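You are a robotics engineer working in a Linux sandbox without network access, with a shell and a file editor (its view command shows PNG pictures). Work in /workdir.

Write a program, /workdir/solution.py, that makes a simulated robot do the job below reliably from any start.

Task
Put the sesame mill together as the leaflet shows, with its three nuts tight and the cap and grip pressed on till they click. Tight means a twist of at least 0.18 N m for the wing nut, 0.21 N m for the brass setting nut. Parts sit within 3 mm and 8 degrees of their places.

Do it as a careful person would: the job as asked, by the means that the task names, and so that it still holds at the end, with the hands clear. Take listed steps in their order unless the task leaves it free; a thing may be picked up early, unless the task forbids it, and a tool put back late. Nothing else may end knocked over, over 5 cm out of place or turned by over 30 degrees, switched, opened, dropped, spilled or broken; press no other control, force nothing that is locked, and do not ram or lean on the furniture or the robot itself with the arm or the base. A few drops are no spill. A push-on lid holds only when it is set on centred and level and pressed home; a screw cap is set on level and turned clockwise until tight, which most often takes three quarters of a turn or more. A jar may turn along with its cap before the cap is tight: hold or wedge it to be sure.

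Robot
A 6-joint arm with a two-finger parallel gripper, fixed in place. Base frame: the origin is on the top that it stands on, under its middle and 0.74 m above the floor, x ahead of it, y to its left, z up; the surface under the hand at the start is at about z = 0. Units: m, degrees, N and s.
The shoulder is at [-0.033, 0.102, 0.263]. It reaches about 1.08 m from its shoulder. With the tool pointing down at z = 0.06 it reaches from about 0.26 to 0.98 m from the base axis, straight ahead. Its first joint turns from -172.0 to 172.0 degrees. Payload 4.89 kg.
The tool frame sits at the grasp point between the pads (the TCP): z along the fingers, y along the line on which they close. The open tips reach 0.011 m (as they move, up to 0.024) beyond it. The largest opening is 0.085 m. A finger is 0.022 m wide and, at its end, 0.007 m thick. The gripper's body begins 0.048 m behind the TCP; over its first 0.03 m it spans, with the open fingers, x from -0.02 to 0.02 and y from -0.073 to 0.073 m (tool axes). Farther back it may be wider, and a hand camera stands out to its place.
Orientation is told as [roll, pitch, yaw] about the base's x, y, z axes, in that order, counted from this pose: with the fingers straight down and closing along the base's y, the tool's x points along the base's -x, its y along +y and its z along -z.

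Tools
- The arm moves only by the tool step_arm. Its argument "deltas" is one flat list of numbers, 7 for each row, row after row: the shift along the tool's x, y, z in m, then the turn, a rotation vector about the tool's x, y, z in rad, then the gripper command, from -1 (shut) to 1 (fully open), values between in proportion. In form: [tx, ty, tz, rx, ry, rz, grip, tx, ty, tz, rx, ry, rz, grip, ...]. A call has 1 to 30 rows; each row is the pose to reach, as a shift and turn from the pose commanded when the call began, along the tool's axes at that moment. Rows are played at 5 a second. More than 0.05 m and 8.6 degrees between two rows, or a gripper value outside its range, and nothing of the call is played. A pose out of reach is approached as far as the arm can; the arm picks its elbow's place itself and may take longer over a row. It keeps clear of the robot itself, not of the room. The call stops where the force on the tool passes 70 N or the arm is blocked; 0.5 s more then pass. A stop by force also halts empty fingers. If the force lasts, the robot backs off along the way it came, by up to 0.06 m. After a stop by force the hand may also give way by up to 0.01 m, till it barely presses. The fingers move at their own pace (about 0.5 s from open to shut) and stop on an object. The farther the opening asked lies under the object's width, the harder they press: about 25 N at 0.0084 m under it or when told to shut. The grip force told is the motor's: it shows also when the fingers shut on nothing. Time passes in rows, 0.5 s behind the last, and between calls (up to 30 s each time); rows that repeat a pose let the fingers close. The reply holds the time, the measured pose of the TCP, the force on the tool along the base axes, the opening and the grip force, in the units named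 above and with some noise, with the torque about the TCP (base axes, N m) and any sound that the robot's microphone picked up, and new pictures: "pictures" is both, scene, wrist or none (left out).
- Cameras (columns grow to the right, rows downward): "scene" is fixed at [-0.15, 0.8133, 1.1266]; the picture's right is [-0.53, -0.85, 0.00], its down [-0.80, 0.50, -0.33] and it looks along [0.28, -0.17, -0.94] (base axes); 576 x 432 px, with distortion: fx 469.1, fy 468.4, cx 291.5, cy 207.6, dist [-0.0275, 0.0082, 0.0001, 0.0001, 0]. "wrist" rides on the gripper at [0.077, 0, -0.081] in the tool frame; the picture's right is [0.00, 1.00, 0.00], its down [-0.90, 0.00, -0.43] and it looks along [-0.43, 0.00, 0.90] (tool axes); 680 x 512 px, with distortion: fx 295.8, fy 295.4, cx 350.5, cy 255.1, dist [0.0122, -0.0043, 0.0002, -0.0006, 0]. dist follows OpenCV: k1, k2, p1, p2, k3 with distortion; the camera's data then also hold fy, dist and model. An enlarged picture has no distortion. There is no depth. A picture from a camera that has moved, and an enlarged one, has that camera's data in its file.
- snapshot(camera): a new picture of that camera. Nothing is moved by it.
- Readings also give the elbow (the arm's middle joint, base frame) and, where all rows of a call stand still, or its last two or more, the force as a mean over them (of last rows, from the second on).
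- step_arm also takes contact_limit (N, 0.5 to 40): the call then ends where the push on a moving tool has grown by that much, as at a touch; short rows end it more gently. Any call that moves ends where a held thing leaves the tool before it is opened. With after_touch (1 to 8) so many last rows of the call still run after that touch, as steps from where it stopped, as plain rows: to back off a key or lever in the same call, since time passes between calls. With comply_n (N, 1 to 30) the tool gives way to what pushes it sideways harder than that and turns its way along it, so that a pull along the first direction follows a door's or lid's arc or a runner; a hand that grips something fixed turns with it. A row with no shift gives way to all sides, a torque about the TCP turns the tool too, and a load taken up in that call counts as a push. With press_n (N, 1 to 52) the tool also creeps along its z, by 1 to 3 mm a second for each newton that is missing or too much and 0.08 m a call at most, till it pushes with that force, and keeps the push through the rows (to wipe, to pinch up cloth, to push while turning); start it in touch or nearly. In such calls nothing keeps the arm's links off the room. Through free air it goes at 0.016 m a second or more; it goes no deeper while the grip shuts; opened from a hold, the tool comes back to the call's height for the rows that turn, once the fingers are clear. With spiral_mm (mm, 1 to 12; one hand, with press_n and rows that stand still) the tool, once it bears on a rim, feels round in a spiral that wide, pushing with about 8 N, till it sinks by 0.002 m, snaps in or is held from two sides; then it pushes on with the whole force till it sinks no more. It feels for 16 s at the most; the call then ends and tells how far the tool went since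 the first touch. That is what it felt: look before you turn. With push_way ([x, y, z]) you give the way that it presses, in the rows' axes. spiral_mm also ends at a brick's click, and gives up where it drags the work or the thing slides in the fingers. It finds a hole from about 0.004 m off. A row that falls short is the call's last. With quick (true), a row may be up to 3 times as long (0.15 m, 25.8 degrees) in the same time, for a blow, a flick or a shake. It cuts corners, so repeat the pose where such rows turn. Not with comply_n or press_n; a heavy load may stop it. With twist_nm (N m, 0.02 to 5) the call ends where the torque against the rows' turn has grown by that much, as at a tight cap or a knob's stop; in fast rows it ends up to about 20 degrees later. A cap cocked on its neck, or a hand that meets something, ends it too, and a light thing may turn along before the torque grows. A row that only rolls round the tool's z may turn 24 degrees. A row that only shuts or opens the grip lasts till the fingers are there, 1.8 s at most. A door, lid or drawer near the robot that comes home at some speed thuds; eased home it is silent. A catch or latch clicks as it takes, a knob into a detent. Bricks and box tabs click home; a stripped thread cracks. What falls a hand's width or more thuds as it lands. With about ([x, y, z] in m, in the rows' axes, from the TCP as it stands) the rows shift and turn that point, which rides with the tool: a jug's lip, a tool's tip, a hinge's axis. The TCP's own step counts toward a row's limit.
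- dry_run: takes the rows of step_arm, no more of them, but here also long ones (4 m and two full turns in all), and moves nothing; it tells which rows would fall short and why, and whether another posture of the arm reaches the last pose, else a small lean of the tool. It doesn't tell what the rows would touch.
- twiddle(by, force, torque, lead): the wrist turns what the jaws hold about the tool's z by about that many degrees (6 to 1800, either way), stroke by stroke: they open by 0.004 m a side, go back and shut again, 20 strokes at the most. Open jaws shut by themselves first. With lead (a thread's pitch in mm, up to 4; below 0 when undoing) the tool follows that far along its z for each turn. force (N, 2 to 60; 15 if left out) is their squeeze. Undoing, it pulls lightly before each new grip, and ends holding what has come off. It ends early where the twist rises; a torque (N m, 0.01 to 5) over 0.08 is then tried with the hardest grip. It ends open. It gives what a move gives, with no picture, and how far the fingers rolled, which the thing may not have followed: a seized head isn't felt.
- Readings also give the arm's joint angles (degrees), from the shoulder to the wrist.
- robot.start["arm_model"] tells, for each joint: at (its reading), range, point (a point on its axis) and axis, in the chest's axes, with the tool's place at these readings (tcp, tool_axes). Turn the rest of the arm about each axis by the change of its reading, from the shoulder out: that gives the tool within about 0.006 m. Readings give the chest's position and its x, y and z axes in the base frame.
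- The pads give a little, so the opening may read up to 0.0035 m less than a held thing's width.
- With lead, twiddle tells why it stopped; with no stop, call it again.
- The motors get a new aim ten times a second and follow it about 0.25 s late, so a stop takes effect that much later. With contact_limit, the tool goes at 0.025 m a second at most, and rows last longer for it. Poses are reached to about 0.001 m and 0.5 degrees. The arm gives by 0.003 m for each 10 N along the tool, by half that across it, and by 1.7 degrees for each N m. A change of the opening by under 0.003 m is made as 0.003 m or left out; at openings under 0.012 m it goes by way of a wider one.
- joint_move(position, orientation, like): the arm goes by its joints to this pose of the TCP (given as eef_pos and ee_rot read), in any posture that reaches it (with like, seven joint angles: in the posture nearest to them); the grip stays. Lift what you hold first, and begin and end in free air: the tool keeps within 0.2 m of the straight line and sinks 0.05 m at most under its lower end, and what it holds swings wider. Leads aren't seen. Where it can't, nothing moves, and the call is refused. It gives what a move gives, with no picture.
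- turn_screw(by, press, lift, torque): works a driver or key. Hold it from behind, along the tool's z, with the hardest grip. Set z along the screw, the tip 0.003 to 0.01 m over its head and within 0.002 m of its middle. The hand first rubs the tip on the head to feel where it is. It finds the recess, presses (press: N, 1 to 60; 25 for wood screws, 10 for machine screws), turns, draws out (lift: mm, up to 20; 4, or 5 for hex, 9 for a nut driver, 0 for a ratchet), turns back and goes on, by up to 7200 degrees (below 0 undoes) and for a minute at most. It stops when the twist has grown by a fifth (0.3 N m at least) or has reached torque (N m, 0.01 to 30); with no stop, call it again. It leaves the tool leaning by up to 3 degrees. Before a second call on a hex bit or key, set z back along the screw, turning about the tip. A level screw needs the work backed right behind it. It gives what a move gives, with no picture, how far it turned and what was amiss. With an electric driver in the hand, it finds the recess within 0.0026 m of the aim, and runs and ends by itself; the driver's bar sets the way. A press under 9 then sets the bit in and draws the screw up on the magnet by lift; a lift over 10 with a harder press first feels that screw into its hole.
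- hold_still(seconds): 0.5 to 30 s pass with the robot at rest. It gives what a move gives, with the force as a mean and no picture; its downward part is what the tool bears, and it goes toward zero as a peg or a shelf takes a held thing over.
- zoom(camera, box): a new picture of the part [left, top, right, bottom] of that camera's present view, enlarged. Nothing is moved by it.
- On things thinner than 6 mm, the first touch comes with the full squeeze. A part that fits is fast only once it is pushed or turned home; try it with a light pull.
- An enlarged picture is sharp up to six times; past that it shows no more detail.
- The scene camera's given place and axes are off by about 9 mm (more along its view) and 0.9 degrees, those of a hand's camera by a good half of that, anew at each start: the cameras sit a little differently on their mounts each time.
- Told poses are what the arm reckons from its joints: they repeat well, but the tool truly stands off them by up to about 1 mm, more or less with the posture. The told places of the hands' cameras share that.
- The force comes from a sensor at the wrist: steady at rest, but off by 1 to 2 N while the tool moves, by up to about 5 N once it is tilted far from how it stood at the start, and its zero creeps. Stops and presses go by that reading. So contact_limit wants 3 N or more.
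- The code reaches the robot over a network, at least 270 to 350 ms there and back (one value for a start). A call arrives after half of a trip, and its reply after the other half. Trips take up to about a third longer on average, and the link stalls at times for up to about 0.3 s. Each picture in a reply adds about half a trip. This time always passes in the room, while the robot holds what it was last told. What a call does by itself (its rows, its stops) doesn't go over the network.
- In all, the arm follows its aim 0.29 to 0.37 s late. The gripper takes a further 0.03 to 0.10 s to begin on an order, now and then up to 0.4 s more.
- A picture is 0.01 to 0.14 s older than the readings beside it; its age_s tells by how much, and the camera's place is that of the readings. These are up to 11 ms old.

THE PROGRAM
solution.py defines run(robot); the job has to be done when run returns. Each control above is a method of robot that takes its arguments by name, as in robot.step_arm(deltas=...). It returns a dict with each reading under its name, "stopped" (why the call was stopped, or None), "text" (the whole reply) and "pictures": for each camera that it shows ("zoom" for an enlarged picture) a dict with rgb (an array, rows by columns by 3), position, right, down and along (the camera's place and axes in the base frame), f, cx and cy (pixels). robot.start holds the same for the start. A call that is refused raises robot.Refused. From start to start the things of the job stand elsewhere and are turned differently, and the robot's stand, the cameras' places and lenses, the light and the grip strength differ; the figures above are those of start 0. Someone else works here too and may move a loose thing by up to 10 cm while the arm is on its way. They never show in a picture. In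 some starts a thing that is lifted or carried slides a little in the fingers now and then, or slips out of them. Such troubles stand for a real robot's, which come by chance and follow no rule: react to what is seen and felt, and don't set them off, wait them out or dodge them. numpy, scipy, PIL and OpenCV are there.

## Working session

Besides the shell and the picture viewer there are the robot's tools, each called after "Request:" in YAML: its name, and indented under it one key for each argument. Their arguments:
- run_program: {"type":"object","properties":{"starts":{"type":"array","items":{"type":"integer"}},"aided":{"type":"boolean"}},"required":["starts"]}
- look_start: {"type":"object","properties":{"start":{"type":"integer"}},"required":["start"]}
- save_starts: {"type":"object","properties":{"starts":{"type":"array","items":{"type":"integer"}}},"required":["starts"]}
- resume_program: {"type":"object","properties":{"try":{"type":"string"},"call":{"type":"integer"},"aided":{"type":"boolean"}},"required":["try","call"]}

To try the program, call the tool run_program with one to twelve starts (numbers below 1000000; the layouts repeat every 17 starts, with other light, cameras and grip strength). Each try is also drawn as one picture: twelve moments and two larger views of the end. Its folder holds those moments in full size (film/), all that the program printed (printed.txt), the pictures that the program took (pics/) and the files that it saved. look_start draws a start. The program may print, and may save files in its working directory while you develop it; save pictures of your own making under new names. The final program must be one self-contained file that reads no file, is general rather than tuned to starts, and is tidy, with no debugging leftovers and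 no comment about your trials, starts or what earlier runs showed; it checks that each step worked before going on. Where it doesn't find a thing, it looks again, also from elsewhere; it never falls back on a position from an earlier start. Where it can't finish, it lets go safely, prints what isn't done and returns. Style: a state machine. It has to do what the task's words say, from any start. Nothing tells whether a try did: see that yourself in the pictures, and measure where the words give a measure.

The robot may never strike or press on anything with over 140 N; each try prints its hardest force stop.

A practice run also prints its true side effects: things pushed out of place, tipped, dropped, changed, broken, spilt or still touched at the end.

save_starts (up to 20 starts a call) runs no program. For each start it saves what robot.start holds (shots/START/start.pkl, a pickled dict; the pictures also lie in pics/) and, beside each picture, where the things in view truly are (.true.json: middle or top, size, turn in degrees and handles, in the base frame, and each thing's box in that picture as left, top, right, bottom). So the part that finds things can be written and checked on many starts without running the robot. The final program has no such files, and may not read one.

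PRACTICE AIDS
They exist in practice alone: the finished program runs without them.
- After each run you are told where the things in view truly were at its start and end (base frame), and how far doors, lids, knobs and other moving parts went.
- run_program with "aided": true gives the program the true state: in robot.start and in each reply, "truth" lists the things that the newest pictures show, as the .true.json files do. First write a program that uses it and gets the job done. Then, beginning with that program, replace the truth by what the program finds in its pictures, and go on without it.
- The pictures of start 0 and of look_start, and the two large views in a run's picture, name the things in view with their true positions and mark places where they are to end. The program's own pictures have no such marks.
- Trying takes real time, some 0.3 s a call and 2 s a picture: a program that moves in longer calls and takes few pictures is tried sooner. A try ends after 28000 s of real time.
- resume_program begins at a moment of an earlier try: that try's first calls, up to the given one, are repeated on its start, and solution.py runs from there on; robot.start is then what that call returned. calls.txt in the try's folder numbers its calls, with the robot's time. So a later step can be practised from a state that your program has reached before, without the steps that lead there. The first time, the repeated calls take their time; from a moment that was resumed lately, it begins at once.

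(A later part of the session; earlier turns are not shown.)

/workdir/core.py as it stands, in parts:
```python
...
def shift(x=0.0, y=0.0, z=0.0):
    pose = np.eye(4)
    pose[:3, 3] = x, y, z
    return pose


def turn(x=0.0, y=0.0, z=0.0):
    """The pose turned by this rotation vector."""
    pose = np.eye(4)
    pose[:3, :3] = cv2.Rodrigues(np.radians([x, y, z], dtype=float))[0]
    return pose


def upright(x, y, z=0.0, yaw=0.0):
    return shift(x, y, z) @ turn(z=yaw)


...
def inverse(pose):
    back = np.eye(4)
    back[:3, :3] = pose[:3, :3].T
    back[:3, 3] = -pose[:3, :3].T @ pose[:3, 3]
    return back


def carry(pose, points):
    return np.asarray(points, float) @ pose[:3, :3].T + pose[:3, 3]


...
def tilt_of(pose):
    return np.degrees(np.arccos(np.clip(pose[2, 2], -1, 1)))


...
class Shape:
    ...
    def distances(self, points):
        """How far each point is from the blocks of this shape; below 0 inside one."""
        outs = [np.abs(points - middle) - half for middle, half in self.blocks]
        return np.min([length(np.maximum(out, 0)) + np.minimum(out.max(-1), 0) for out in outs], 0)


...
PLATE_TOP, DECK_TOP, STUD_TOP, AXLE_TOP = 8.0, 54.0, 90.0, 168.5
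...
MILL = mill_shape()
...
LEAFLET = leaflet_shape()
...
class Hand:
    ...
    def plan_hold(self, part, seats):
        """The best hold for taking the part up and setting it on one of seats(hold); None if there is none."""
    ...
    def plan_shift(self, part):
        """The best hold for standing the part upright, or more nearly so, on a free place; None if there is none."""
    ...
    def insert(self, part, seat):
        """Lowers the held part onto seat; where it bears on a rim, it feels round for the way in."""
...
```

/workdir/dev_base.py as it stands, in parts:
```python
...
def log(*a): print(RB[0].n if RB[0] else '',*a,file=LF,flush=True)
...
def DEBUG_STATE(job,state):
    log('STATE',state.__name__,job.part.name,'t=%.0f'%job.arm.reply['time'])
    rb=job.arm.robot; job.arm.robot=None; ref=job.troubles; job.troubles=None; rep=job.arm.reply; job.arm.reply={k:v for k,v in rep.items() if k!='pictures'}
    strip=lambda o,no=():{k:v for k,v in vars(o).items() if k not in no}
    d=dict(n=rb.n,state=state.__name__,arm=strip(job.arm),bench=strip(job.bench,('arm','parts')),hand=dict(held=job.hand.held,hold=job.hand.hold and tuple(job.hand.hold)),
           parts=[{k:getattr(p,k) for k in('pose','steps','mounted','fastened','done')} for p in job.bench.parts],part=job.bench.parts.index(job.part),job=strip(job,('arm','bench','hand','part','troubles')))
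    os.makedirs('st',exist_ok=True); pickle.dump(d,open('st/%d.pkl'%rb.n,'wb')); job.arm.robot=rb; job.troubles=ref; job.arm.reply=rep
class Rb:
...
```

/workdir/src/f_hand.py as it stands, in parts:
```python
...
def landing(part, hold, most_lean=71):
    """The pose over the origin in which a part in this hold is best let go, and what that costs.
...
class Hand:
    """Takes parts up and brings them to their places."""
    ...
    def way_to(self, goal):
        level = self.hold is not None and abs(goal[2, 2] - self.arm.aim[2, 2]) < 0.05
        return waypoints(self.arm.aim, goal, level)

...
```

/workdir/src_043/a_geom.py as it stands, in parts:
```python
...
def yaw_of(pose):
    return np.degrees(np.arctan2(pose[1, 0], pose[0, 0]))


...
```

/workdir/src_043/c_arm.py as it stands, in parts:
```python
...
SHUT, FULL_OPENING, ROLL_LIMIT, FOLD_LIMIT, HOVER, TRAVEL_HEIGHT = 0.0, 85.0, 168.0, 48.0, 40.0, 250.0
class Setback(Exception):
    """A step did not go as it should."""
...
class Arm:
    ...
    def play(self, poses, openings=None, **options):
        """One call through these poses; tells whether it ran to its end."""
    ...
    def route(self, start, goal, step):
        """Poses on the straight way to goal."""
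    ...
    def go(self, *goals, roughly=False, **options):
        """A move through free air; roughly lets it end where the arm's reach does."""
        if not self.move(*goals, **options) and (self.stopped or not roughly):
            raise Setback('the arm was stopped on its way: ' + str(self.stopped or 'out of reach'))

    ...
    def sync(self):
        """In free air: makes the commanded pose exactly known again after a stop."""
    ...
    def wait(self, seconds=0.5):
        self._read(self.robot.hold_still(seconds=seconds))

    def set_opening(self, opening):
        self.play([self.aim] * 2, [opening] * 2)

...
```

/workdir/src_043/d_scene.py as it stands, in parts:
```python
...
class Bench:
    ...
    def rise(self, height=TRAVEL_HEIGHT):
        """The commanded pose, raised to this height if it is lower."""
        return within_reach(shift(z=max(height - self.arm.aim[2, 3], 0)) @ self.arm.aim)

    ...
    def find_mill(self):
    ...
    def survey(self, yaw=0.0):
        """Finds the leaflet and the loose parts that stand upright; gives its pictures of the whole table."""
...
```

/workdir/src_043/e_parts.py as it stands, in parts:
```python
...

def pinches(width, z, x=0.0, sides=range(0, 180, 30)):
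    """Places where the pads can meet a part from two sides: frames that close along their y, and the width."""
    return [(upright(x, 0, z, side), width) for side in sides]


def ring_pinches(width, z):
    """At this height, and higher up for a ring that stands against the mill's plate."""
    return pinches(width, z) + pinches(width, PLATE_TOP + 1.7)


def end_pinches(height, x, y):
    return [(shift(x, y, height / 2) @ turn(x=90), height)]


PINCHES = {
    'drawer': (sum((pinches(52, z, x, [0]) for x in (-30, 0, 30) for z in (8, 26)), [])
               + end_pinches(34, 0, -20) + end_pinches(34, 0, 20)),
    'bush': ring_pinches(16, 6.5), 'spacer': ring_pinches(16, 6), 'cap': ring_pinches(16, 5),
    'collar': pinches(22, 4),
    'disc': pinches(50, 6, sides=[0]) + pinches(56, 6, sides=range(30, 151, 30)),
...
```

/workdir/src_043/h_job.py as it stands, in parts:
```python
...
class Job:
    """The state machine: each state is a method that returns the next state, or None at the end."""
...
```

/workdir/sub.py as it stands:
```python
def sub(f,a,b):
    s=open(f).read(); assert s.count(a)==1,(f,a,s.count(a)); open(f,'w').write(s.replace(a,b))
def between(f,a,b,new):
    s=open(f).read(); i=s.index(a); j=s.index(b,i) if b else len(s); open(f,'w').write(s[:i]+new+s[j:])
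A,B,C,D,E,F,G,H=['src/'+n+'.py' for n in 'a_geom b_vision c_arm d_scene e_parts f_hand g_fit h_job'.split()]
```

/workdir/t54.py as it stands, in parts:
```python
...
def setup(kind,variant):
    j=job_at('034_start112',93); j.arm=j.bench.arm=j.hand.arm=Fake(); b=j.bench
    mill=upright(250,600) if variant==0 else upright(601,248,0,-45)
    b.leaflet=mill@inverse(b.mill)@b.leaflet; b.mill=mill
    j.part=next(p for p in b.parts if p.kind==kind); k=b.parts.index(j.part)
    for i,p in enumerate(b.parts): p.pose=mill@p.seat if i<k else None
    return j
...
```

View /workdir/tmp/a.png

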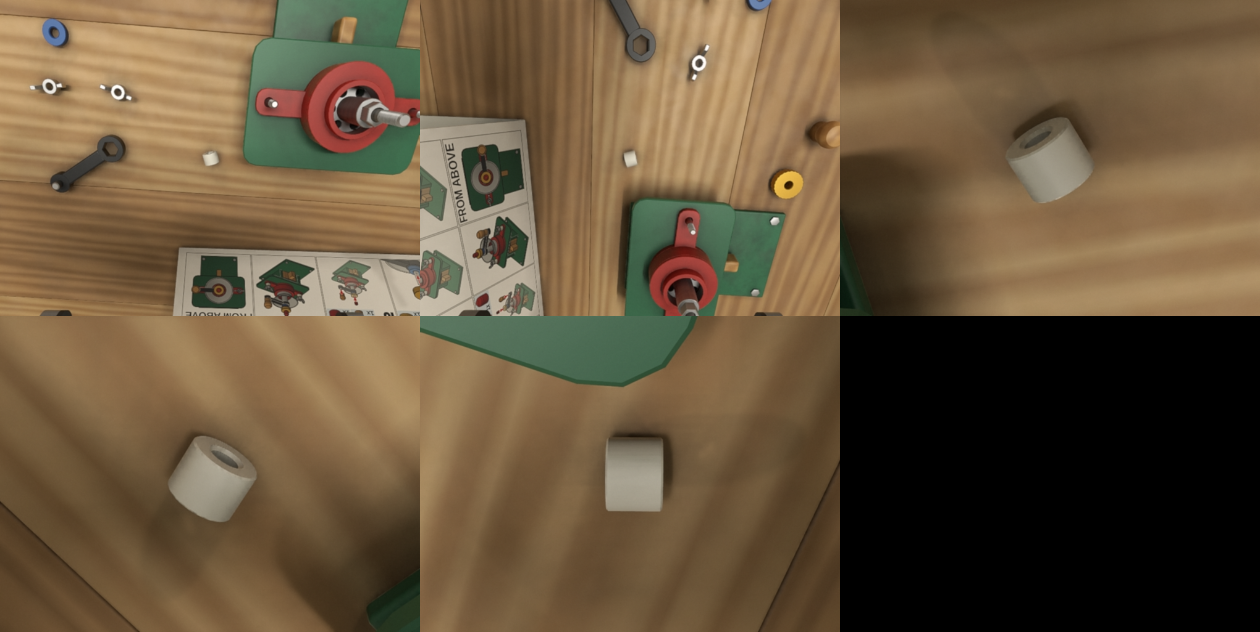

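```bash
cd /workdir && cat src/[a-h]_*.py > core.py && cat > t55.py <<'E'
"""offline: random tumbled parts round the mill / leaflet; share without any hold. usage: t55.py N kinds..."""
from t54 import *
def case(a):
    kind,seed=a; rng=np.random.default_rng(seed); j=setup(kind,seed%2); p=j.part; b=j.bench
    b.leaflet=b.mill@upright(rng.uniform(105,210),rng.uniform(-70,70),0,rng.uniform(-10,10))
    cloud=b.cloud(but=p)
    while True:
        r=int(rng.integers(len(p.rests))); x,y=rng.uniform(-150,200),rng.uniform(-170,170); yaw=rng.uniform(0,360)
        rest=shift(*-carry(p.rests[r],p.shape.middle)[:2])@p.rests[r]
        p.pose=b.mill@upright(x,y,0,yaw)@rest; own=carry(p.pose,p.shape.cloud)
        if MILL.distances(carry(inverse(b.mill),own)).min()>0 and LEAFLET.distances(carry(inverse(b.leaflet),own)).min()>0 and not(abs(y)<60 and -124<x<64): break
    t=time.time()
    h=j.hand.plan_hold(p,j.drop_offs) if tilt_of(p.pose)<20 else None
    h=h or j.hand.plan_shift(p)
    return kind,seed,r,round(x),round(y),round(yaw),round(MILL.distances(carry(inverse(b.mill),own)).min()),round(LEAFLET.distances(carry(inverse(b.leaflet),own)).min()),h is not None,round(time.time()-t,1)
if __name__=='__main__':
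    N=int(sys.argv[1])
    with Pool(2) as P:
        for kind in sys.argv[2:]:
            out=P.map(case,[(kind,s) for s in range(N)],1); bad=[o for o in out if not o[8]]
            print(kind,'none',len(bad),'of',N,'most time',max(o[9] for o in out),flush=True)
            print('   ',' '.join('[s%d r%d (%d,%d) y%d m%d l%d]'%o[1:8] for o in bad[:14]),flush=True)
E
cat > tmp/q.py <<'E'
import sys; sys.path.insert(0,'/workdir')
from t54 import *
j=setup('spacer',0); p=j.part; b=j.bench
b.leaflet=upright(517-96,669,0,2)
for yaw in (85,90,95,100):
    rest=shift(*-carry(p.rests[1],p.shape.middle)[:2])@p.rests[1]
    p.pose=upright(313,488,0,yaw)@rest
    t=time.time(); h=j.hand.plan_shift(p); print(yaw,p.pose[:3,2],h and (h.width,h.cost,h.endwise,(p.pose@h.tool)[:3,2]),time.time()-t)
E
OMP_NUM_THREADS=1 python3 tmp/q.py; OMP_NUM_THREADS=1 timeout 550 python3 t55.py 60 spacer bush cap collar nut grip 'wing nut'
```

```text
85 [ 1.   -0.09  0.  ] (np.float64(16.0), np.float64(4.125107334703163), False, array([-0.34,  0.03, -0.94])) 0.2979006767272949
90 [ 1. -0.  0.] (np.float64(16.0), np.float64(4.125107334703182), False, array([-0.34, -0.  , -0.94])) 0.2913804054260254
95 [1.   0.09 0.  ] (np.float64(16.0), np.float64(9.810789354778267), False, array([-0.57, -0.05, -0.82])) 1.5549919605255127
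100 [0.98 0.17 0.  ] (np.float64(16.0), np.float64(10.257287637955956), False, array([-0.34, -0.06, -0.94])) 1.3445537090301514
spacer none 5 of 60 most time 3.6
    [s19 r1 (-41,74) y281 m5 l183] [s27 r1 (176,98) y4 m109 l10] [s36 r1 (89,4) y193 m16 l24] [s45 r1 (29,95) y287 m26 l120] [s55 r1 (22,86) y254 m17 l165]
bush none 5 of 60 most time 2.7
    [s19 r1 (-41,74) y281 m5 l183] [s27 r1 (176,98) y4 m109 l10] [s36 r1 (89,4) y193 m16 l24] [s45 r1 (29,95) y287 m25 l120] [s55 r1 (22,86) y254 m17 l165]
cap none 6 of 60 most time 31.4
    [s1 r1 (-79,-81) y270 m13 l209] [s2 r1 (60,78) y68 m9 l51] [s27 r2 (176,98) y4 m110 l11] [s36 r3 (89,4) y193 m17 l24] [s39 r1 (53,99) y54 m31 l107] [s45 r2 (29,95) y287 m27 l116]
collar none 5 of 60 most time 6.5
    [s19 r1 (-41,74) y281 m4 l184] [s27 r1 (176,98) y4 m107 l7] [s36 r1 (89,4) y193 m14 l21] [s45 r1 (29,95) y287 m23 l122] [s55 r1 (22,86) y254 m15 l166]
nut none 3 of 60 most time 16.7
    [s2 r1 (60,78) y68 m3 l47] [s27 r1 (176,98) y4 m102 l2] [s36 r2 (89,4) y193 m9 l16]
grip none 3 of 60 most time 12.1
    [s2 r1 (60,78) y68 m4 l41] [s39 r1 (53,99) y54 m22 l96] [s45 r2 (29,95) y287 m10 l110]
wing nut none 8 of 60 most time 4.5
    [s3 r2 (-94,80) y41 m2 l176] [s12 r0 (-28,-92) y241 m16 l133] [s14 r1 (74,16) y274 m1 l105] [s17 r1 (64,80) y6 m10 l110] [s34 r0 (19,98) y317 m25 l75] [s45 r3 (29,95) y287 m16 l116] [s46 r1 (177,-141) y227 m128 l4] [s55 r3 (22,86) y254 m9 l161]
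```

```bash
cd /workdir && cat dev_plant.py; echo ------; cat dev_turn.py; echo -----; cat build.sh; grep -n "PINCHES" -B12 -A16 src/e_parts.py | sed -n 1,60p; sed -n 160,186p runs/043_start132/calls.txt
```

```text
_shift=Hand.plan_shift
def plan_shift(self,part):
    h=_shift(self,part)
    if h is not None:
        t=part.pose@h.tool; m=inverse(self.bench.mill)@t
        log('  SHIFT',part.name,np.round((inverse(self.bench.mill)@part.pose)[:3,3],1),'endwise' if h.endwise else '','c%.1f z%s y%s in tool %s'%(h.cost,np.round(m[:3,2],2),np.round(m[:3,1],2),np.round(carry(inverse(t),part.middle())-(0,0,tip_reach(h.width)),1)))
    return h
Hand.plan_shift=plan_shift
class One(Job):
    def waiting(self): return [self.target]+[p for p in self.bench.parts if p is not self.target]
    def choose(self): self.part=self.target; return self.find if self.part.pose is None else self.take
def until(job,state,stop,most):
    for n in range(most):
        if state.__name__ in stop: return n
        DEBUG_STATE(job,state)
        try: state=state()
        except job.troubles as e: log('  SETBACK',e); state=job.recover
        job.part.steps+=1
def plant(job,part,xy):
    hand,b,arm=job.hand,job.bench,job.arm; home=part.pose=b.examine(part,part.middle())
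    if home is None: return False
    cloud=b.cloud(but=part)
    for yaw in ([0] if not part.shape.period else RNG.permutation(12)[:5]*30):
        target=b.mill@upright(*xy,0,yaw)
        if cdist(carry(target,part.shape.cloud),cloud).min()<1: continue
        part.pose=target; hold=hand.plan_shift(part); part.pose=home
        if hold is None: continue
        poses=[p for p in twins(home,part.shape.period) if room(p@hold.tool,hold.opening,cloud,hold.endwise)>1]
        poses.sort(key=lambda p:abs(posture(p@hold.tool)[1]))
        poses=[p for p in poses[:3] if hand.can_reach(hold.way(p))]
        if not poses: continue
        part.pose=poses[0]; hand.hover(part,hold); hand.grasp(part,hold,2); hand.lift(part)
        way=hold.way(target); hand.travel(way[0]); out=shift(*(b.mill[:3,1]*np.sign(xy[1])*25))
        if hold.endwise: arm.move(way[1],raised(out@way[2],3),raised(way[2],3),way[2],step=6,contact_limit=7,rest=2)
        else: arm.move(*way,step=8,contact_limit=7,rest=2)
        arm.set_opening(hold.opening); hand.hold=hand.held=None; arm.go(*way[::-1],step=8); arm.go(b.rise(),step=25)
        part.pose=target; return True
    return False
CASES=[[('brass bush',(-59,69)),('first wing nut',(0,-90)),('crank grip',(-15,78)),('blue collar',(-15,-83))],
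       [('brass bush',(-15,81)),('brass setting nut',(-55,-77)),('runner',(0,92)),('axle cap',(-10,-78))],
       [('brass bush',(-15,-74)),('first spacer',(-70,69)),('lower disc',(0,92)),('brass setting nut',(10,-78))],
       [('brass bush',(10,90)),('crank grip',(0,-76)),('first spacer',(-40,-74)),('first wing nut',(-10,92))],
       [('brass bush',(-63,74)),('brass setting nut',(-15,83)),('blue collar',(-63,77)),('axle cap',(-63,-69))],
       [('brass bush',(-55,-69)),('runner',(0,-92)),('first spacer',(10,82)),('crank',(0,-105))]]
def run(robot):
    global RNG
    RNG=np.random.default_rng(1)
    job=One(Rb(robot)); One.target=job.part; job.find_mill(); job.survey(); b=job.bench
    key=np.round(b.parts[0].middle()[:2])
    cases=CASES[int(np.argmin([length(key-k) for k in [(164,486),(218,453),(188,466),(322,489),(344,494),(298,447)]]))]
    for k,(name,xy) in enumerate(cases):
        part=job.part=One.target=next(p for p in b.parts if p.name==name); job.last_seen=None; log('CASE',name,xy)
        if part.pose is None and until(job,job.find,('take',),5) is None: continue
        try: ok=plant(job,part,xy)
        except job.troubles as e: log('  SETBACK planting',e); ok=False; job.free_hand()
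        if not ok: log('RESULT',name,xy,'not planted'); continue
        job.last_seen=None if k%2==0 else b.mill[:3,3]; part.doubts=[]
        n=until(job,job.find,('put',),16)
        log('RESULT',name,xy,'steps',n)
        until(job,job.recover,('find','check'),1)
------

_landing=landing
def worst(part,hold,most=71):
    held=inverse(hold.tool); ups=SLANTS[SLANTS[:,2]<-np.cos(np.radians(most))]
    foot=(carry(held,part.shape.cloud)@ups.T).min(0); lowest=np.minimum(foot,(hold.corners()@ups.T).min(0)-1)
    costs=-np.degrees(np.arccos(np.clip(ups@held[:3,2],-1,1)))/6+(foot-lowest)/8
    best=costs.argmin(); tool=shift(z=-lowest[best]+EXTRA); tool[:3,:3]=Rotation.align_vectors([UP],[ups[best]])[0].as_matrix()
    return shift(*-part.middle(tool@held)[:2])@tool@held,costs[best]
_shift=Hand.plan_shift
def plan_shift(self,part):
    h=_shift(self,part)
    if h is not None:
        t=part.pose@h.tool; pose,c=landing(part,h); ang=lambda t:(np.degrees(np.arctan2(t[2,0],-t[2,2])),np.degrees(np.arcsin(t[2,1])))
        log('  SHIFT',part.name,'from t%.0f w%.0f c%.1f pick%.0f,%.0f put%.0f,%.0f tilt%.0f fall%.0f'%(tilt_of(part.pose),h.width,h.cost,*ang(t),*ang(pose@h.tool),tilt_of(pose),carry(pose,part.shape.cloud)[:,2].min()))
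    return h
Hand.plan_shift=plan_shift
_free=Hand.free_places
def free_places(self,part,pose,cloud):
    if landing is worst:
        seat=part.seat; part.seat=turn(z=RNG.uniform(0,360)); period=part.shape.period; part.shape.period=360
        out=_free(self,part,pose,cloud); part.seat=seat; part.shape.period=period; return out
    return _free(self,part,pose,cloud)
Hand.free_places=free_places
class One(Job):
    def waiting(self): return [self.target]+[p for p in self.bench.parts if p is not self.target]
    def choose(self): self.part=self.target; return self.find if self.part.pose is None else self.take
def until(job,state,stop,most):
    for n in range(most):
        if state.__name__ in stop: return n
        DEBUG_STATE(job,state)
        try: state=state()
        except job.troubles as e: log('  SETBACK',e); state=job.recover
        job.part.steps+=1
def run(robot):
    global landing,EXTRA,RNG
    RNG=np.random.default_rng(int(robot.start['pictures']['wrist']['rgb'].sum()))
    job=One(Rb(robot)); One.target=job.part; job.find_mill(); job.survey(); b=job.bench
    pool=[p for p in b.parts if not p.name.startswith('second') and p.kind not in('wing nut',)]
    w=np.array([{'bush':.2,'spacer':.2,'collar':.3,'hopper':1.3,'nut':1.5,'disc':1.5}.get(p.kind,1) for p in pool])
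    for part in b.parts[7:8]+[pool[i] for i in RNG.choice(len(pool),4,replace=False,p=w/w.sum())]:
        job.part=One.target=part; job.last_seen=None; log('CASE',part.name)
        if part.pose is None and until(job,job.find,('take',),5) is None: continue
        landing=worst; ok=True; want=RNG.choice([60,120]) if part.kind not in('bush','spacer','collar','runner') else 60
        for rep in range(2):
            EXTRA=RNG.uniform(10,45) if part.kind in('drawer','crank','wing nut','hopper') else RNG.uniform(0,8); job.last_seen=part.middle()
            ok=until(job,job.set_aside,('take',),6) is not None
            if not ok or tilt_of(part.pose)>want: break
        landing=_landing; part.doubts=[]
        if not ok: log('RESULT',part.name,'lost while tumbling'); until(job,job.recover,('find','check'),1); continue
        t0=tilt_of(part.pose); n=until(job,job.take,('put','check'),25) if t0>20 else 0
        log('RESULT',part.name,'from t%.0f'%t0,'steps',n)
        if t0>20: until(job,job.recover,('find','check'),1)
-----
#!/bin/bash
# usage: build.sh [extra dev files]
cd /workdir; cat src/[a-h]_*.py > core.py; cat core.py "$@" > solution.py; python3 -m py_compile solution.py
73-    return [(upright(x, 0, z, side), width) for side in sides]
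74-
75-
76-def ring_pinches(width, z):
77-    """At this height, and higher up for a ring that stands against the mill's plate."""
78-    return pinches(width, z) + pinches(width, PLATE_TOP + 1.7)
79-
80-
81-def end_pinches(height, x, y):
82-    return [(shift(x, y, height / 2) @ turn(x=90), height)]
83-
84-
85:PINCHES = {
86-    'drawer': (sum((pinches(52, z, x, [0]) for x in (-30, 0, 30) for z in (8, 26)), [])
87-               + end_pinches(34, 0, -20) + end_pinches(34, 0, 20)),
88-    'bush': ring_pinches(16, 6.5), 'spacer': ring_pinches(16, 6), 'cap': ring_pinches(16, 5),
89-    'collar': pinches(22, 4),
90-    'disc': pinches(50, 6, sides=[0]) + pinches(56, 6, sides=range(30, 151, 30)),
91-    'runner': pinches(20, 25) + pinches(20, 45) + pinches(56, 6),
92-    'housing': pinches(70, 20) + pinches(44, 38),
93-    'wing nut': pinches(34, 12, sides=[84, 90, 96]) + pinches(14, 5, sides=[0]) + end_pinches(18.5, 0, 0),
94-    'hopper': pinches(51, 6),
95-    'crank': pinches(28, 6, 0, [0]) + pinches(14, 6, 32, [0]) + end_pinches(12, 0, -10) + end_pinches(12, 0, 10),
96-    'nut': ring_pinches(32, 8),
97-    'grip': pinches(27, 26) + pinches(21, 7)}
98-PINCH_LEANS = -30, -20, -10, 0, 10, 20, 30, 35, 40, 45, 50, 60
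99-COLOURS = {'drawer': 'wood', 'grip': 'wood', 'bush': 'brass', 'nut': 'brass', 'housing': 'red', 'cap': 'red',
100-           'collar': 'blue', 'hopper': 'steel'}
101-# The share of its edges that a close picture of a part has to show; wood and bright metal have soft ones.
--
166-        """Points in the upper part of its body, where its colour shows from above."""
167-        body = carry(pose, self.shape.body)
168-        return body[body[:, 2] >= np.quantile(body[:, 2], 0.6)]
169-
170-    def cost_of(self, hold):
171-        def alike(tool):
172-            return length((tool - hold.tool)[:3, 3]) < 15 and length((tool - hold.tool)[:3, :3].ravel()) < 0.6
173-
174-        return hold.cost + sum(extra for old, extra in self.doubts if alike(old.tool))
175-
176-    def pinch_holds(self):
177-        """Holds with level jaws and any lean, whichever way up the part lies; a shallow one costs more."""
178:        for frame, width in PINCHES[self.kind]:
179-            at = self.pose @ frame
180-            slope = abs(at[2, 1])
181-            if slope < 0.27:
182-                level = hand_at(at[:3, 3] - UP * slope * width / 2, bearing(at[:3, 1]) - 90)
183-                width *= np.sqrt(1 - slope ** 2)
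184-                for half, lean, off, depth in product((0, 180), PINCH_LEANS, (-7, 0, 7), (1, 2, 3, 6, 10)):
185-                    tool = level @ turn(z=half) @ turn(y=lean) @ shift(off, 0, depth - tip_reach(width))
186-                    yield Hold(inverse(self.pose) @ tool, width, 9 / depth + abs(off) / 6 + abs(lean) / 40)
187-
188-
189-def leaflet_order():
190-    left, right = shift(y=STUD_OFFSET), shift(y=-STUD_OFFSET)
191-    return [
192-        Part('drawer', 'drawer', shift(z=PLATE_TOP), PLATE_TOP + 15),
193-        Part('brass bush', 'bush', shift(z=DECK_TOP), AXLE_TOP),
194-        Part('lower disc', 'disc', upright(0, 0, DECK_TOP, 90), AXLE_TOP),
160 417.1 s step_arm
161 419.2 s step_arm
162 423.4 s step_arm
163 423.8 s zoom
164 427.1 s step_arm
165 427.4 s zoom
166 435.9 s step_arm
167 436.2 s zoom
168 440.6 s step_arm
169 440.9 s zoom
170 445.2 s step_arm
171 445.6 s zoom
172 451.1 s hold_still
173 452.4 s step_arm
174 453.8 s step_arm
175 456.0 s step_arm
176 460.1 s step_arm
177 460.5 s zoom
178 463.8 s step_arm
179 464.1 s zoom
180 473.1 s step_arm
181 473.4 s zoom
182 477.8 s step_arm
183 478.1 s zoom
184 482.6 s step_arm
185 483.0 s zoom
186 488.7 s hold_still
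```

```bash
cd /workdir && python3 - <<'E'
from sub import *
sub(E,'''def pinches(width, z, x=0.0, sides=range(0, 180, 30)):
    """Places where the pads can meet a part from two sides: frames that close along their y, and the width."""
    return [(upright(x, 0, z, side), width) for side in sides]


def ring_pinches(width, z):
    """At this height, and higher up for a ring that stands against the mill's plate."""
    return pinches(width, z) + pinches(width, PLATE_TOP + 1.7)


def end_pinches(height, x, y):
    return [(shift(x, y, height / 2) @ turn(x=90), height)]
''','''def pinches(width, z, x=0.0, sides=range(0, 180, 30), cost=0.0):
    """Places where the pads can meet a part from two sides: frames that close along their y, with width and cost."""
    return [(upright(x, 0, z, side), width, cost) for side in sides]


def end_pinches(height, x=0.0, y=0.0, cost=0.0):
    return [(shift(x, y, height / 2) @ turn(x=90), height, cost)]


def ring_pinches(width, z, height):
    """At z, higher up for a ring that stands against the mill's plate, and by its faces for one that lies there."""
    return pinches(width, z) + pinches(width, PLATE_TOP + 1.7) + end_pinches(height, cost=5)
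''')
between(E,"    'bush': ring_pinches(16, 6.5)","PINCH_LEANS",'''    'bush': ring_pinches(16, 6.5, 13), 'spacer': ring_pinches(16, 6, 12), 'cap': ring_pinches(16, 5, 16),
    'collar': pinches(22, 4) + end_pinches(8, cost=5),
    'disc': pinches(50, 6, sides=[0]) + pinches(56, 6, sides=range(30, 151, 30)) + end_pinches(12.5, cost=5),
    'runner': pinches(20, 25) + pinches(20, 45) + pinches(56, 6),
    'housing': pinches(70, 20) + pinches(44, 38) + end_pinches(44, cost=5),
    'wing nut': (pinches(34, 12, sides=[84, 90, 96]) + pinches(14, 5, sides=[0]) + end_pinches(18.5)
                 + pinches(18, 5, sides=[30, 150], cost=15) + pinches(31, 12, sides=[60, 120], cost=15)),
    'hopper': pinches(51, 6),
    'crank': pinches(28, 6, 0, [0]) + pinches(14, 6, 32, [0]) + end_pinches(12, 0, -10) + end_pinches(12, 0, 10),
    'nut': ring_pinches(32, 8, 14),
    'grip': pinches(27, 26) + pinches(21, 7) + end_pinches(35, cost=5)}
''')
sub(E,"for frame, width in PINCHES","for frame, width, cost in PINCHES")
sub(E,"width, 9 / depth + abs(off)","width, cost + 9 / depth + abs(off)")
E
sed -n 68,102p src/e_parts.py; cat src/[a-h]_*.py > core.py; OMP_NUM_THREADS=1 timeout 550 python3 t55.py 60 spacer cap collar nut grip 'wing nut' disc runner housing crank hopper
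```

```text
    'grip': clasps(27, 14, ANY_SIDE, (0, 15, -15, 26, -26))}


def pinches(width, z, x=0.0, sides=range(0, 180, 30), cost=0.0):
    """Places where the pads can meet a part from two sides: frames that close along their y, with width and cost."""
    return [(upright(x, 0, z, side), width, cost) for side in sides]


def end_pinches(height, x=0.0, y=0.0, cost=0.0):
    return [(shift(x, y, height / 2) @ turn(x=90), height, cost)]


def ring_pinches(width, z, height):
    """At z, higher up for a ring that stands against the mill's plate, and by its faces for one that lies there."""
    return pinches(width, z) + pinches(width, PLATE_TOP + 1.7) + end_pinches(height, cost=5)


PINCHES = {
    'drawer': (sum((pinches(52, z, x, [0]) for x in (-30, 0, 30) for z in (8, 26)), [])
               + end_pinches(34, 0, -20) + end_pinches(34, 0, 20)),
    'bush': ring_pinches(16, 6.5, 13), 'spacer': ring_pinches(16, 6, 12), 'cap': ring_pinches(16, 5, 16),
    'collar': pinches(22, 4) + end_pinches(8, cost=5),
    'disc': pinches(50, 6, sides=[0]) + pinches(56, 6, sides=range(30, 151, 30)) + end_pinches(12.5, cost=5),
    'runner': pinches(20, 25) + pinches(20, 45) + pinches(56, 6),
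    'housing': pinches(70, 20) + pinches(44, 38) + end_pinches(44, cost=5),
    'wing nut': (pinches(34, 12, sides=[84, 90, 96]) + pinches(14, 5, sides=[0]) + end_pinches(18.5)
                 + pinches(18, 5, sides=[30, 150], cost=15) + pinches(31, 12, sides=[60, 120], cost=15)),
    'hopper': pinches(51, 6),
    'crank': pinches(28, 6, 0, [0]) + pinches(14, 6, 32, [0]) + end_pinches(12, 0, -10) + end_pinches(12, 0, 10),
    'nut': ring_pinches(32, 8, 14),
    'grip': pinches(27, 26) + pinches(21, 7) + end_pinches(35, cost=5)}
PINCH_LEANS = -30, -20, -10, 0, 10, 20, 30, 35, 40, 45, 50, 60
COLOURS = {'drawer': 'wood', 'grip': 'wood', 'bush': 'brass', 'nut': 'brass', 'housing': 'red', 'cap': 'red',
           'collar': 'blue', 'hopper': 'steel'}
# The share of its edges that a close picture of a part has to show; wood and bright metal have soft ones.
spacer none 1 of 60 most time 7.4
    [s36 r1 (89,4) y193 m16 l24]
cap none 3 of 60 most time 29.8
    [s27 r2 (176,98) y4 m110 l11] [s36 r3 (89,4) y193 m17 l24] [s45 r2 (29,95) y287 m27 l116]
collar none 1 of 60 most time 10.0
    [s36 r1 (89,4) y193 m14 l21]
nut none 1 of 60 most time 14.9
    [s36 r2 (89,4) y193 m9 l16]
grip none 3 of 60 most time 12.6
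    [s2 r1 (60,78) y68 m4 l41] [s39 r1 (53,99) y54 m22 l96] [s45 r2 (29,95) y287 m10 l110]
wing nut none 6 of 60 most time 6.2
    [s3 r2 (-94,80) y41 m2 l176] [s14 r1 (74,16) y274 m1 l105] [s17 r1 (64,80) y6 m10 l110] [s45 r3 (29,95) y287 m16 l116] [s46 r1 (177,-141) y227 m128 l4] [s55 r3 (22,86) y254 m9 l161]
disc none 0 of 60 most time 4.5
    
runner none 1 of 60 most time 3.9
    [s36 r1 (89,4) y193 m9 l5]
housing none 10 of 60 most time 8.0
    [s1 r4 (104,14) y100 m9 l22] [s8 r4 (-20,-134) y172 m20 l78] [s9 r4 (101,141) y310 m52 l34] [s11 r4 (-98,146) y25 m58 l147] [s18 r4 (69,98) y3 m0 l18] [s19 r4 (76,142) y17 m35 l23] [s23 r4 (-28,-148) y164 m34 l113] [s41 r4 (58,162) y334 m49 l87] [s52 r4 (43,159) y143 m39 l75] [s59 r4 (-85,-116) y2 m10 l158]
crank none 4 of 60 most time 2.9
    [s14 r1 (74,16) y274 m1 l103] [s17 r1 (64,80) y6 m16 l79] [s39 r1 (53,99) y54 m2 l86] [s53 r3 (92,169) y277 m68 l5]
```

```bash
cd /workdir && cat > dev_z.py <<'E'

_shift=Hand.plan_shift
def plan_shift(self,part):
    h=_shift(self,part)
    if h is not None:
        t=part.pose@h.tool; m=inverse(self.bench.mill)@t; pose,c=landing(part,h)
        log('  SHIFT',part.name,np.round((inverse(self.bench.mill)@part.pose)[:3,3],1),'endwise' if h.endwise else '','w%.0f c%.1f z%s y%s tilt%.0f fall%.0f'%(h.width,h.cost,np.round(m[:3,2],2),np.round(m[:3,1],2),tilt_of(pose),carry(pose,part.shape.cloud)[:,2].min()))
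    return h
Hand.plan_shift=plan_shift
def until(job,state,stop,most):
    for n in range(most):
        if state.__name__ in stop: return n
        DEBUG_STATE(job,state)
        try: state=state()
        except job.troubles as e: log('  SETBACK',e); print('SETBACK',e); state=job.recover
        job.part.steps+=1
def run(robot):
    job=Job(Rb(robot)); b=job.bench; job.arm.go(b.rise(300)); job.find_mill()
    for p in b.parts[:5]: p.pose=b.mill@p.seat; p.mounted=p.done=True
    job.survey(); log('leaflet',b.leaflet[:3,3],yaw_of(b.leaflet)); job.part=b.parts[5]
    b.parts[6].pose=b.parts[5].pose if b.parts[6].pose is None else b.parts[6].pose
    job.last_seen=np.array([300.,470,50])
    print('steps',until(job,job.find,('choose',),20))
E
./build.sh dev_base.py dev_z.py
```

```text
(no output)
```

Request:
resume_program:
  try: "043_start132"
  call: 172
  aided: true

```text
start 132: the program ran to its end; ended at 723 s after 109 calls; force stops 0; side effects: none; picture: runs/044_start132/film.png
truly, at the start (base frame, m): meal drawer middle [0.235, 0.476, 0.017], turned -108.0 degrees; short brass bush middle [0.109, 0.667, 0.007], turned -95.0 degrees; lower grinding disc middle [0.052, 0.873, 0.006], turned -123.0 degrees; mill runner middle [0.174, 0.825, 0.033], turned -73.0 degrees; mill housing middle [0.196, 0.965, 0.022], turned -91.0 degrees; white spacer middle [0.13, 0.254, 0.006], turned -80.0 degrees; steel hopper middle [0.302, 0.796, 0.016], turned -75.0 degrees; mill crank middle [0.33, 0.352, 0.012], turned -55.0 degrees; blue collar middle [0.205, 0.332, 0.004], turned -95.0 degrees; wing nut middle [0.253, 0.391, 0.01], turned -108.0 degrees; wing nut middle [0.253, 0.323, 0.01], turned -82.0 degrees; crank grip middle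 [0.111, 0.446, 0.018], turned -68.0 degrees; brass setting nut middle [0.135, 0.504, 0.007], turned -86.0 degrees; axle cap middle [0.115, 0.321, 0.008], turned -61.0 degrees
truly, at the end (base frame, m): meal drawer middle [0.238, 0.6, 0.025], turned -90.0 degrees; mill runner middle [0.25, 0.6, 0.1], turned -87.0 degrees; mill housing middle [0.25, 0.599, 0.076], turned 90.0 degrees; white spacer middle [0.25, 0.536, 0.068], turned 171.0 degrees; steel hopper middle [0.302, 0.796, 0.016], turned -75.0 degrees; mill crank middle [0.33, 0.352, 0.012], turned -55.0 degrees; blue collar middle [0.205, 0.332, 0.004], turned -95.0 degrees; wing nut middle [0.253, 0.391, 0.01], turned -108.0 degrees; wing nut middle [0.253, 0.323, 0.01], turned -82.0 degrees; crank grip middle [0.111, 0.446, 0.018], turned -68.0 degrees; brass setting nut middle [0.135, 0.504, 0.007], turned -86.0 degrees; axle cap middle [0.115, 0.321, 0.008], turned -61.0 degrees; mill leaflet middle [0.517, 0.669, 0.133], turned -88.0 degrees
SETBACK the arm was stopped on its way: stopped in row 4: the held thing left the tool; the commanded pose is now the measured one
steps 11
```

```bash
cd /workdir && cut -c1-220 runs/044_start132/log.txt | grep -v "found" | head -60
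```

```text
37 leaflet [422.1  663.69   0.01] 1.9806896787515216
37 STATE find first spacer t=519
47   examine first spacer [0.1  0.34] 0.86 | est [313.2 488.4   7.9] true [130 254   6] t0 y-80.0 z[0.0, 0.012] [313 488   8] t90 y-71.0 z[-0.003, 0.019]
47 STATE take first spacer t=557
47 STATE set_aside first spacer t=557
48   SHIFT first spacer [  68.8 -109.6    7.9]  w12 c21.1 z[-0. -0. -1.] y[-0.95 -0.3   0.  ] tilt40 fall10
61 STATE find first spacer t=596
72   examine first spacer [0.1  0.35] 0.85 | est [180.5 774.2   7.9] true [130 254   6] t0 y-80.0 z[0.0, 0.012] [180 774   8] t90 y-120.0 z[-0.001, 0.017]
72 STATE take first spacer t=630
72 STATE set_aside first spacer t=630
73   SHIFT first spacer [-64.4 171.4   7.9]  w16 c4.1 z[ 0.3  -0.17 -0.94] y[ 0.5   0.87 -0.  ] tilt5 fall2
79     > step_arm stopped in row 4: the held thing left the tool; the commanded pose is now the measured one
79   SETBACK the arm was stopped on its way: stopped in row 4: the held thing left the tool; the commanded pose is now the measured one
79 STATE recover first spacer t=648
83 STATE find first spacer t=654
93   examine first spacer [0.1  0.34] 0.71 | est [171.  773.1   6. ] true [130 254   6] t0 y-80.0 z[0.0, 0.012] [171 773   6] t0 y156.0 z[0.0, 0.012]
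93 STATE take first spacer t=681
97   confirm first spacer [0.11 0.15 0.  ] 0.71 | est [171.1 773.3   6. ] true [130 254   6] t0 y-80.0 z[0.0, 0.012] [171 773   6] t0 y156.0 z[0.0, 0.012]
100 STATE put first spacer t=703
102   inspect first spacer [ 0.36 -0.1   0.33  0.03 -0.  ] 0.84 | est [250.1 535.7 101. ] true [130 254   6] t0 y-80.0 z[0.0, 0.012] [250 535 101] t0 y171.0 z[0.095, 0.107]
107 STATE check first spacer t=718
109   seated first spacer [-0.03 -0.05  0.46 -0.  ] 0.68 | est [250.  535.7  68.5] true [130 254   6] t0 y-80.0 z[0.0, 0.012] [250 536  68] t0 y171.0 z[0.062, 0.074]
```

```bash
cd /workdir && for f in dev_x.py dev_y.py; do echo "--- $f"; cat $f; done; ls runs | sed 's/_start.*//' | uniq -c | tr '\n' ' '; df -h /workdir | tail -1
```

```text
--- dev_x.py

class Short(Job):
    MOST_STEPS=14
    def choose(self):
        return None if self.bench.parts[0].done else Job.choose(self)
def run(robot):
    Short(Rb(robot)).run()
--- dev_y.py

class Short(Job):
    def choose(self):
        return None if self.target.done else Job.choose(self)
def run(robot):
    t=robot.start['time']
    r,n=('034_start119',180) if t<600 else ('034_start113',421)
    job,state=restore(robot,r,n); job.hand.misses=[]
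    job.__class__=Short; Short.target=job.part
    job.run(job.take)
      1 002       1 003       1 004       1 005       1 006       1 008       4 009       1 010       1 011       3 012       1 013       1 014       1 015       1 016       1 017       1 018       1 019       1 020       1 021       1 022       1 023       4 024      12 025      10 026      12 027       1 028      12 029      12 030      12 031       2 032       2 033      12 034       1 035       1 036       1 037      12 038      10 039      12 040       1 041       6 042      12 043       1 044 /dev/vda        252G  7.2G   74G   9% /
```

```bash
cd /workdir && for d in runs/0{25,26,27,29,30,31,34,40,43}_start*; do grep -H -i -E "left the|moved in the|not go down|no longer" $d/printed.txt 2>/dev/null; done | sed -e 's/runs\///; s/\/printed.txt//; s/the arm was stopped on its way: //; s/; the commanded.*//' | cut -c1-110 | awk '{print}' | tail -90
```

```text
025_start0:lower disc: stopped in row 3: the held thing left the tool
025_start12:drawer: it is no longer where it was
025_start3:hopper: it is no longer where it was
025_start3:hopper: it is no longer where it was
025_start3:hopper: it is no longer where it was
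025_start5:first wing nut: stopped in row 11: the held thing left the tool
025_start6:lower disc: it is no longer where it was
025_start6:lower disc: stopped in row 4: the held thing left the tool
025_start7:first wing nut: it is no longer where it was
030_start0:drawer: it is no longer where it was
030_start16:first spacer: the first spacer does not go down
030_start30:housing: stopped in row 1: the held thing left the tool
030_start30:hopper: the hopper has moved in the fingers
030_start32:brass bush: the brass bush does not go down
030_start34:first spacer: stopped in row 9: the held thing left the tool
030_start36:runner: the runner does not go down
030_start5:runner: stopped in row 5: the held thing left the tool
030_start5:hopper: stopped in row 9: the held thing left the tool
031_start103:second spacer: it has moved in the fingers
031_start104:brass bush: it has moved in the fingers
031_start107:drawer: stopped in row 5: the held thing left the tool
031_start107:housing: it is no longer where it was
031_start107:first wing nut: it has moved in the fingers
031_start110:crank: stopped in row 5: the held thing left the tool
034_start103:drawer: it is no longer where it was
034_start103:hopper: it has moved in the fingers
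034_start112:brass bush: stopped in row 4: the held thing left the tool
034_start112:second wing nut: stopped in row 5: the held thing left the tool
034_start113:crank: stopped in row 4: the held thing left the tool
034_start114:brass bush: stopped in row 9: the held thing left the tool
034_start116:lower disc: stopped in row 1: the held thing left the tool
034_start117:brass bush: stopped in row 12: the held thing left the tool
034_start117:housing: stopped in row 6: the held thing left the tool
034_start117:hopper: it is no longer where it was
034_start119:first wing nut: stopped in row 13: the held thing left the tool
040_start120:runner: stopped in row 4: the held thing left the tool
040_start121:runner: it is no longer where it was
040_start124:runner: it has moved in the fingers
040_start124:hopper: stopped in row 5: the held thing left the tool
040_start124:hopper: it has left the fingers
040_start126:first spacer: stopped in row 8: the held thing left the tool
040_start126:hopper: stopped in row 6: the held thing left the tool
040_start126:crank: stopped in row 6: the held thing left the tool
040_start127:runner: stopped in row 9: the held thing left the tool
040_start127:housing: it has left the fingers
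040_start128:runner: it is no longer where it was
040_start130:first spacer: stopped in row 19: the held thing left the tool
043_start132:first spacer: stopped in row 15: the held thing left the tool
043_start134:lower disc: it is no longer where it was
043_start134:blue collar: it has moved in the fingers
043_start135:lower disc: it has left the fingers
043_start137:housing: stopped in row 6: the held thing left the tool
043_start140:lower disc: it is no longer where it was
043_start146:drawer: it is no longer where it was
043_start146:lower disc: stopped in row 6: the held thing left the tool
043_start146:runner: it has moved in the fingers
043_start146:runner: it does not go down
043_start146:first spacer: stopped in row 13: the held thing left the tool
043_start146:second wing nut: stopped in row 4: the held thing left the tool
043_start146:hopper: it does not go down
```

```bash
cd /workdir && cat > dev_drop.py <<'E'

_shift=Hand.plan_shift
def plan_shift(self,part):
    h=_shift(self,part); at=np.round((inverse(self.bench.mill)@part.pose)[:3,3],1)
    if h is not None:
        t=part.pose@h.tool; m=inverse(self.bench.mill)@t; pose,c=landing(part,h)
        log('  SHIFT',part.name,at,'t%.0f'%tilt_of(part.pose),'endwise' if h.endwise else '','w%.0f c%.1f z%s y%s tilt%.0f fall%.0f'%(h.width,h.cost,np.round(m[:3,2],2),np.round(m[:3,1],2),tilt_of(pose),carry(pose,part.shape.cloud)[:,2].min()))
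    else: log('  NOSHIFT',part.name,at,'t%.0f'%tilt_of(part.pose))
    return h
Hand.plan_shift=plan_shift
_bring=Hand.bring; DROPPED=set()
def bring(self,part,goal):
    first=part.name not in DROPPED; DROPPED.add(part.name)
    if first and RNG.random()<DROP_P:
        arm=self.arm; arm.sync(); poses,start=[],arm.aim
        for g in self.way_to(goal@inverse(self.held)): poses,start=poses+arm.route(start,g,45.),g
        k=int(RNG.integers(2,min(len(poses),22))); w=min(self.hold.width+12,85); rows=(poses+poses[-1:]*3)[:k+2]
        arm.play(rows,[SHUT]*k+[w]*2); arm.wait(); arm.set_opening(SHUT) if part.kind=='hopper' else None
        log('DROP',part.name,'row',k,'of',len(poses),np.round((inverse(self.bench.mill)@arm.pose)[:3,3]))
        raise Setback('test drop')
    _bring(self,part,goal)
Hand.bring=bring
DROP_P=0.55
def run(robot):
    global RNG
    RNG=np.random.default_rng(int(robot.start['pictures']['wrist']['rgb'].sum()))
    Job(Rb(robot)).run()
E
./build.sh dev_base.py dev_drop.py; grep -n "DEBUG_STATE" src/h_job.py
```

```text
21:            DEBUG_STATE(self, state)
```

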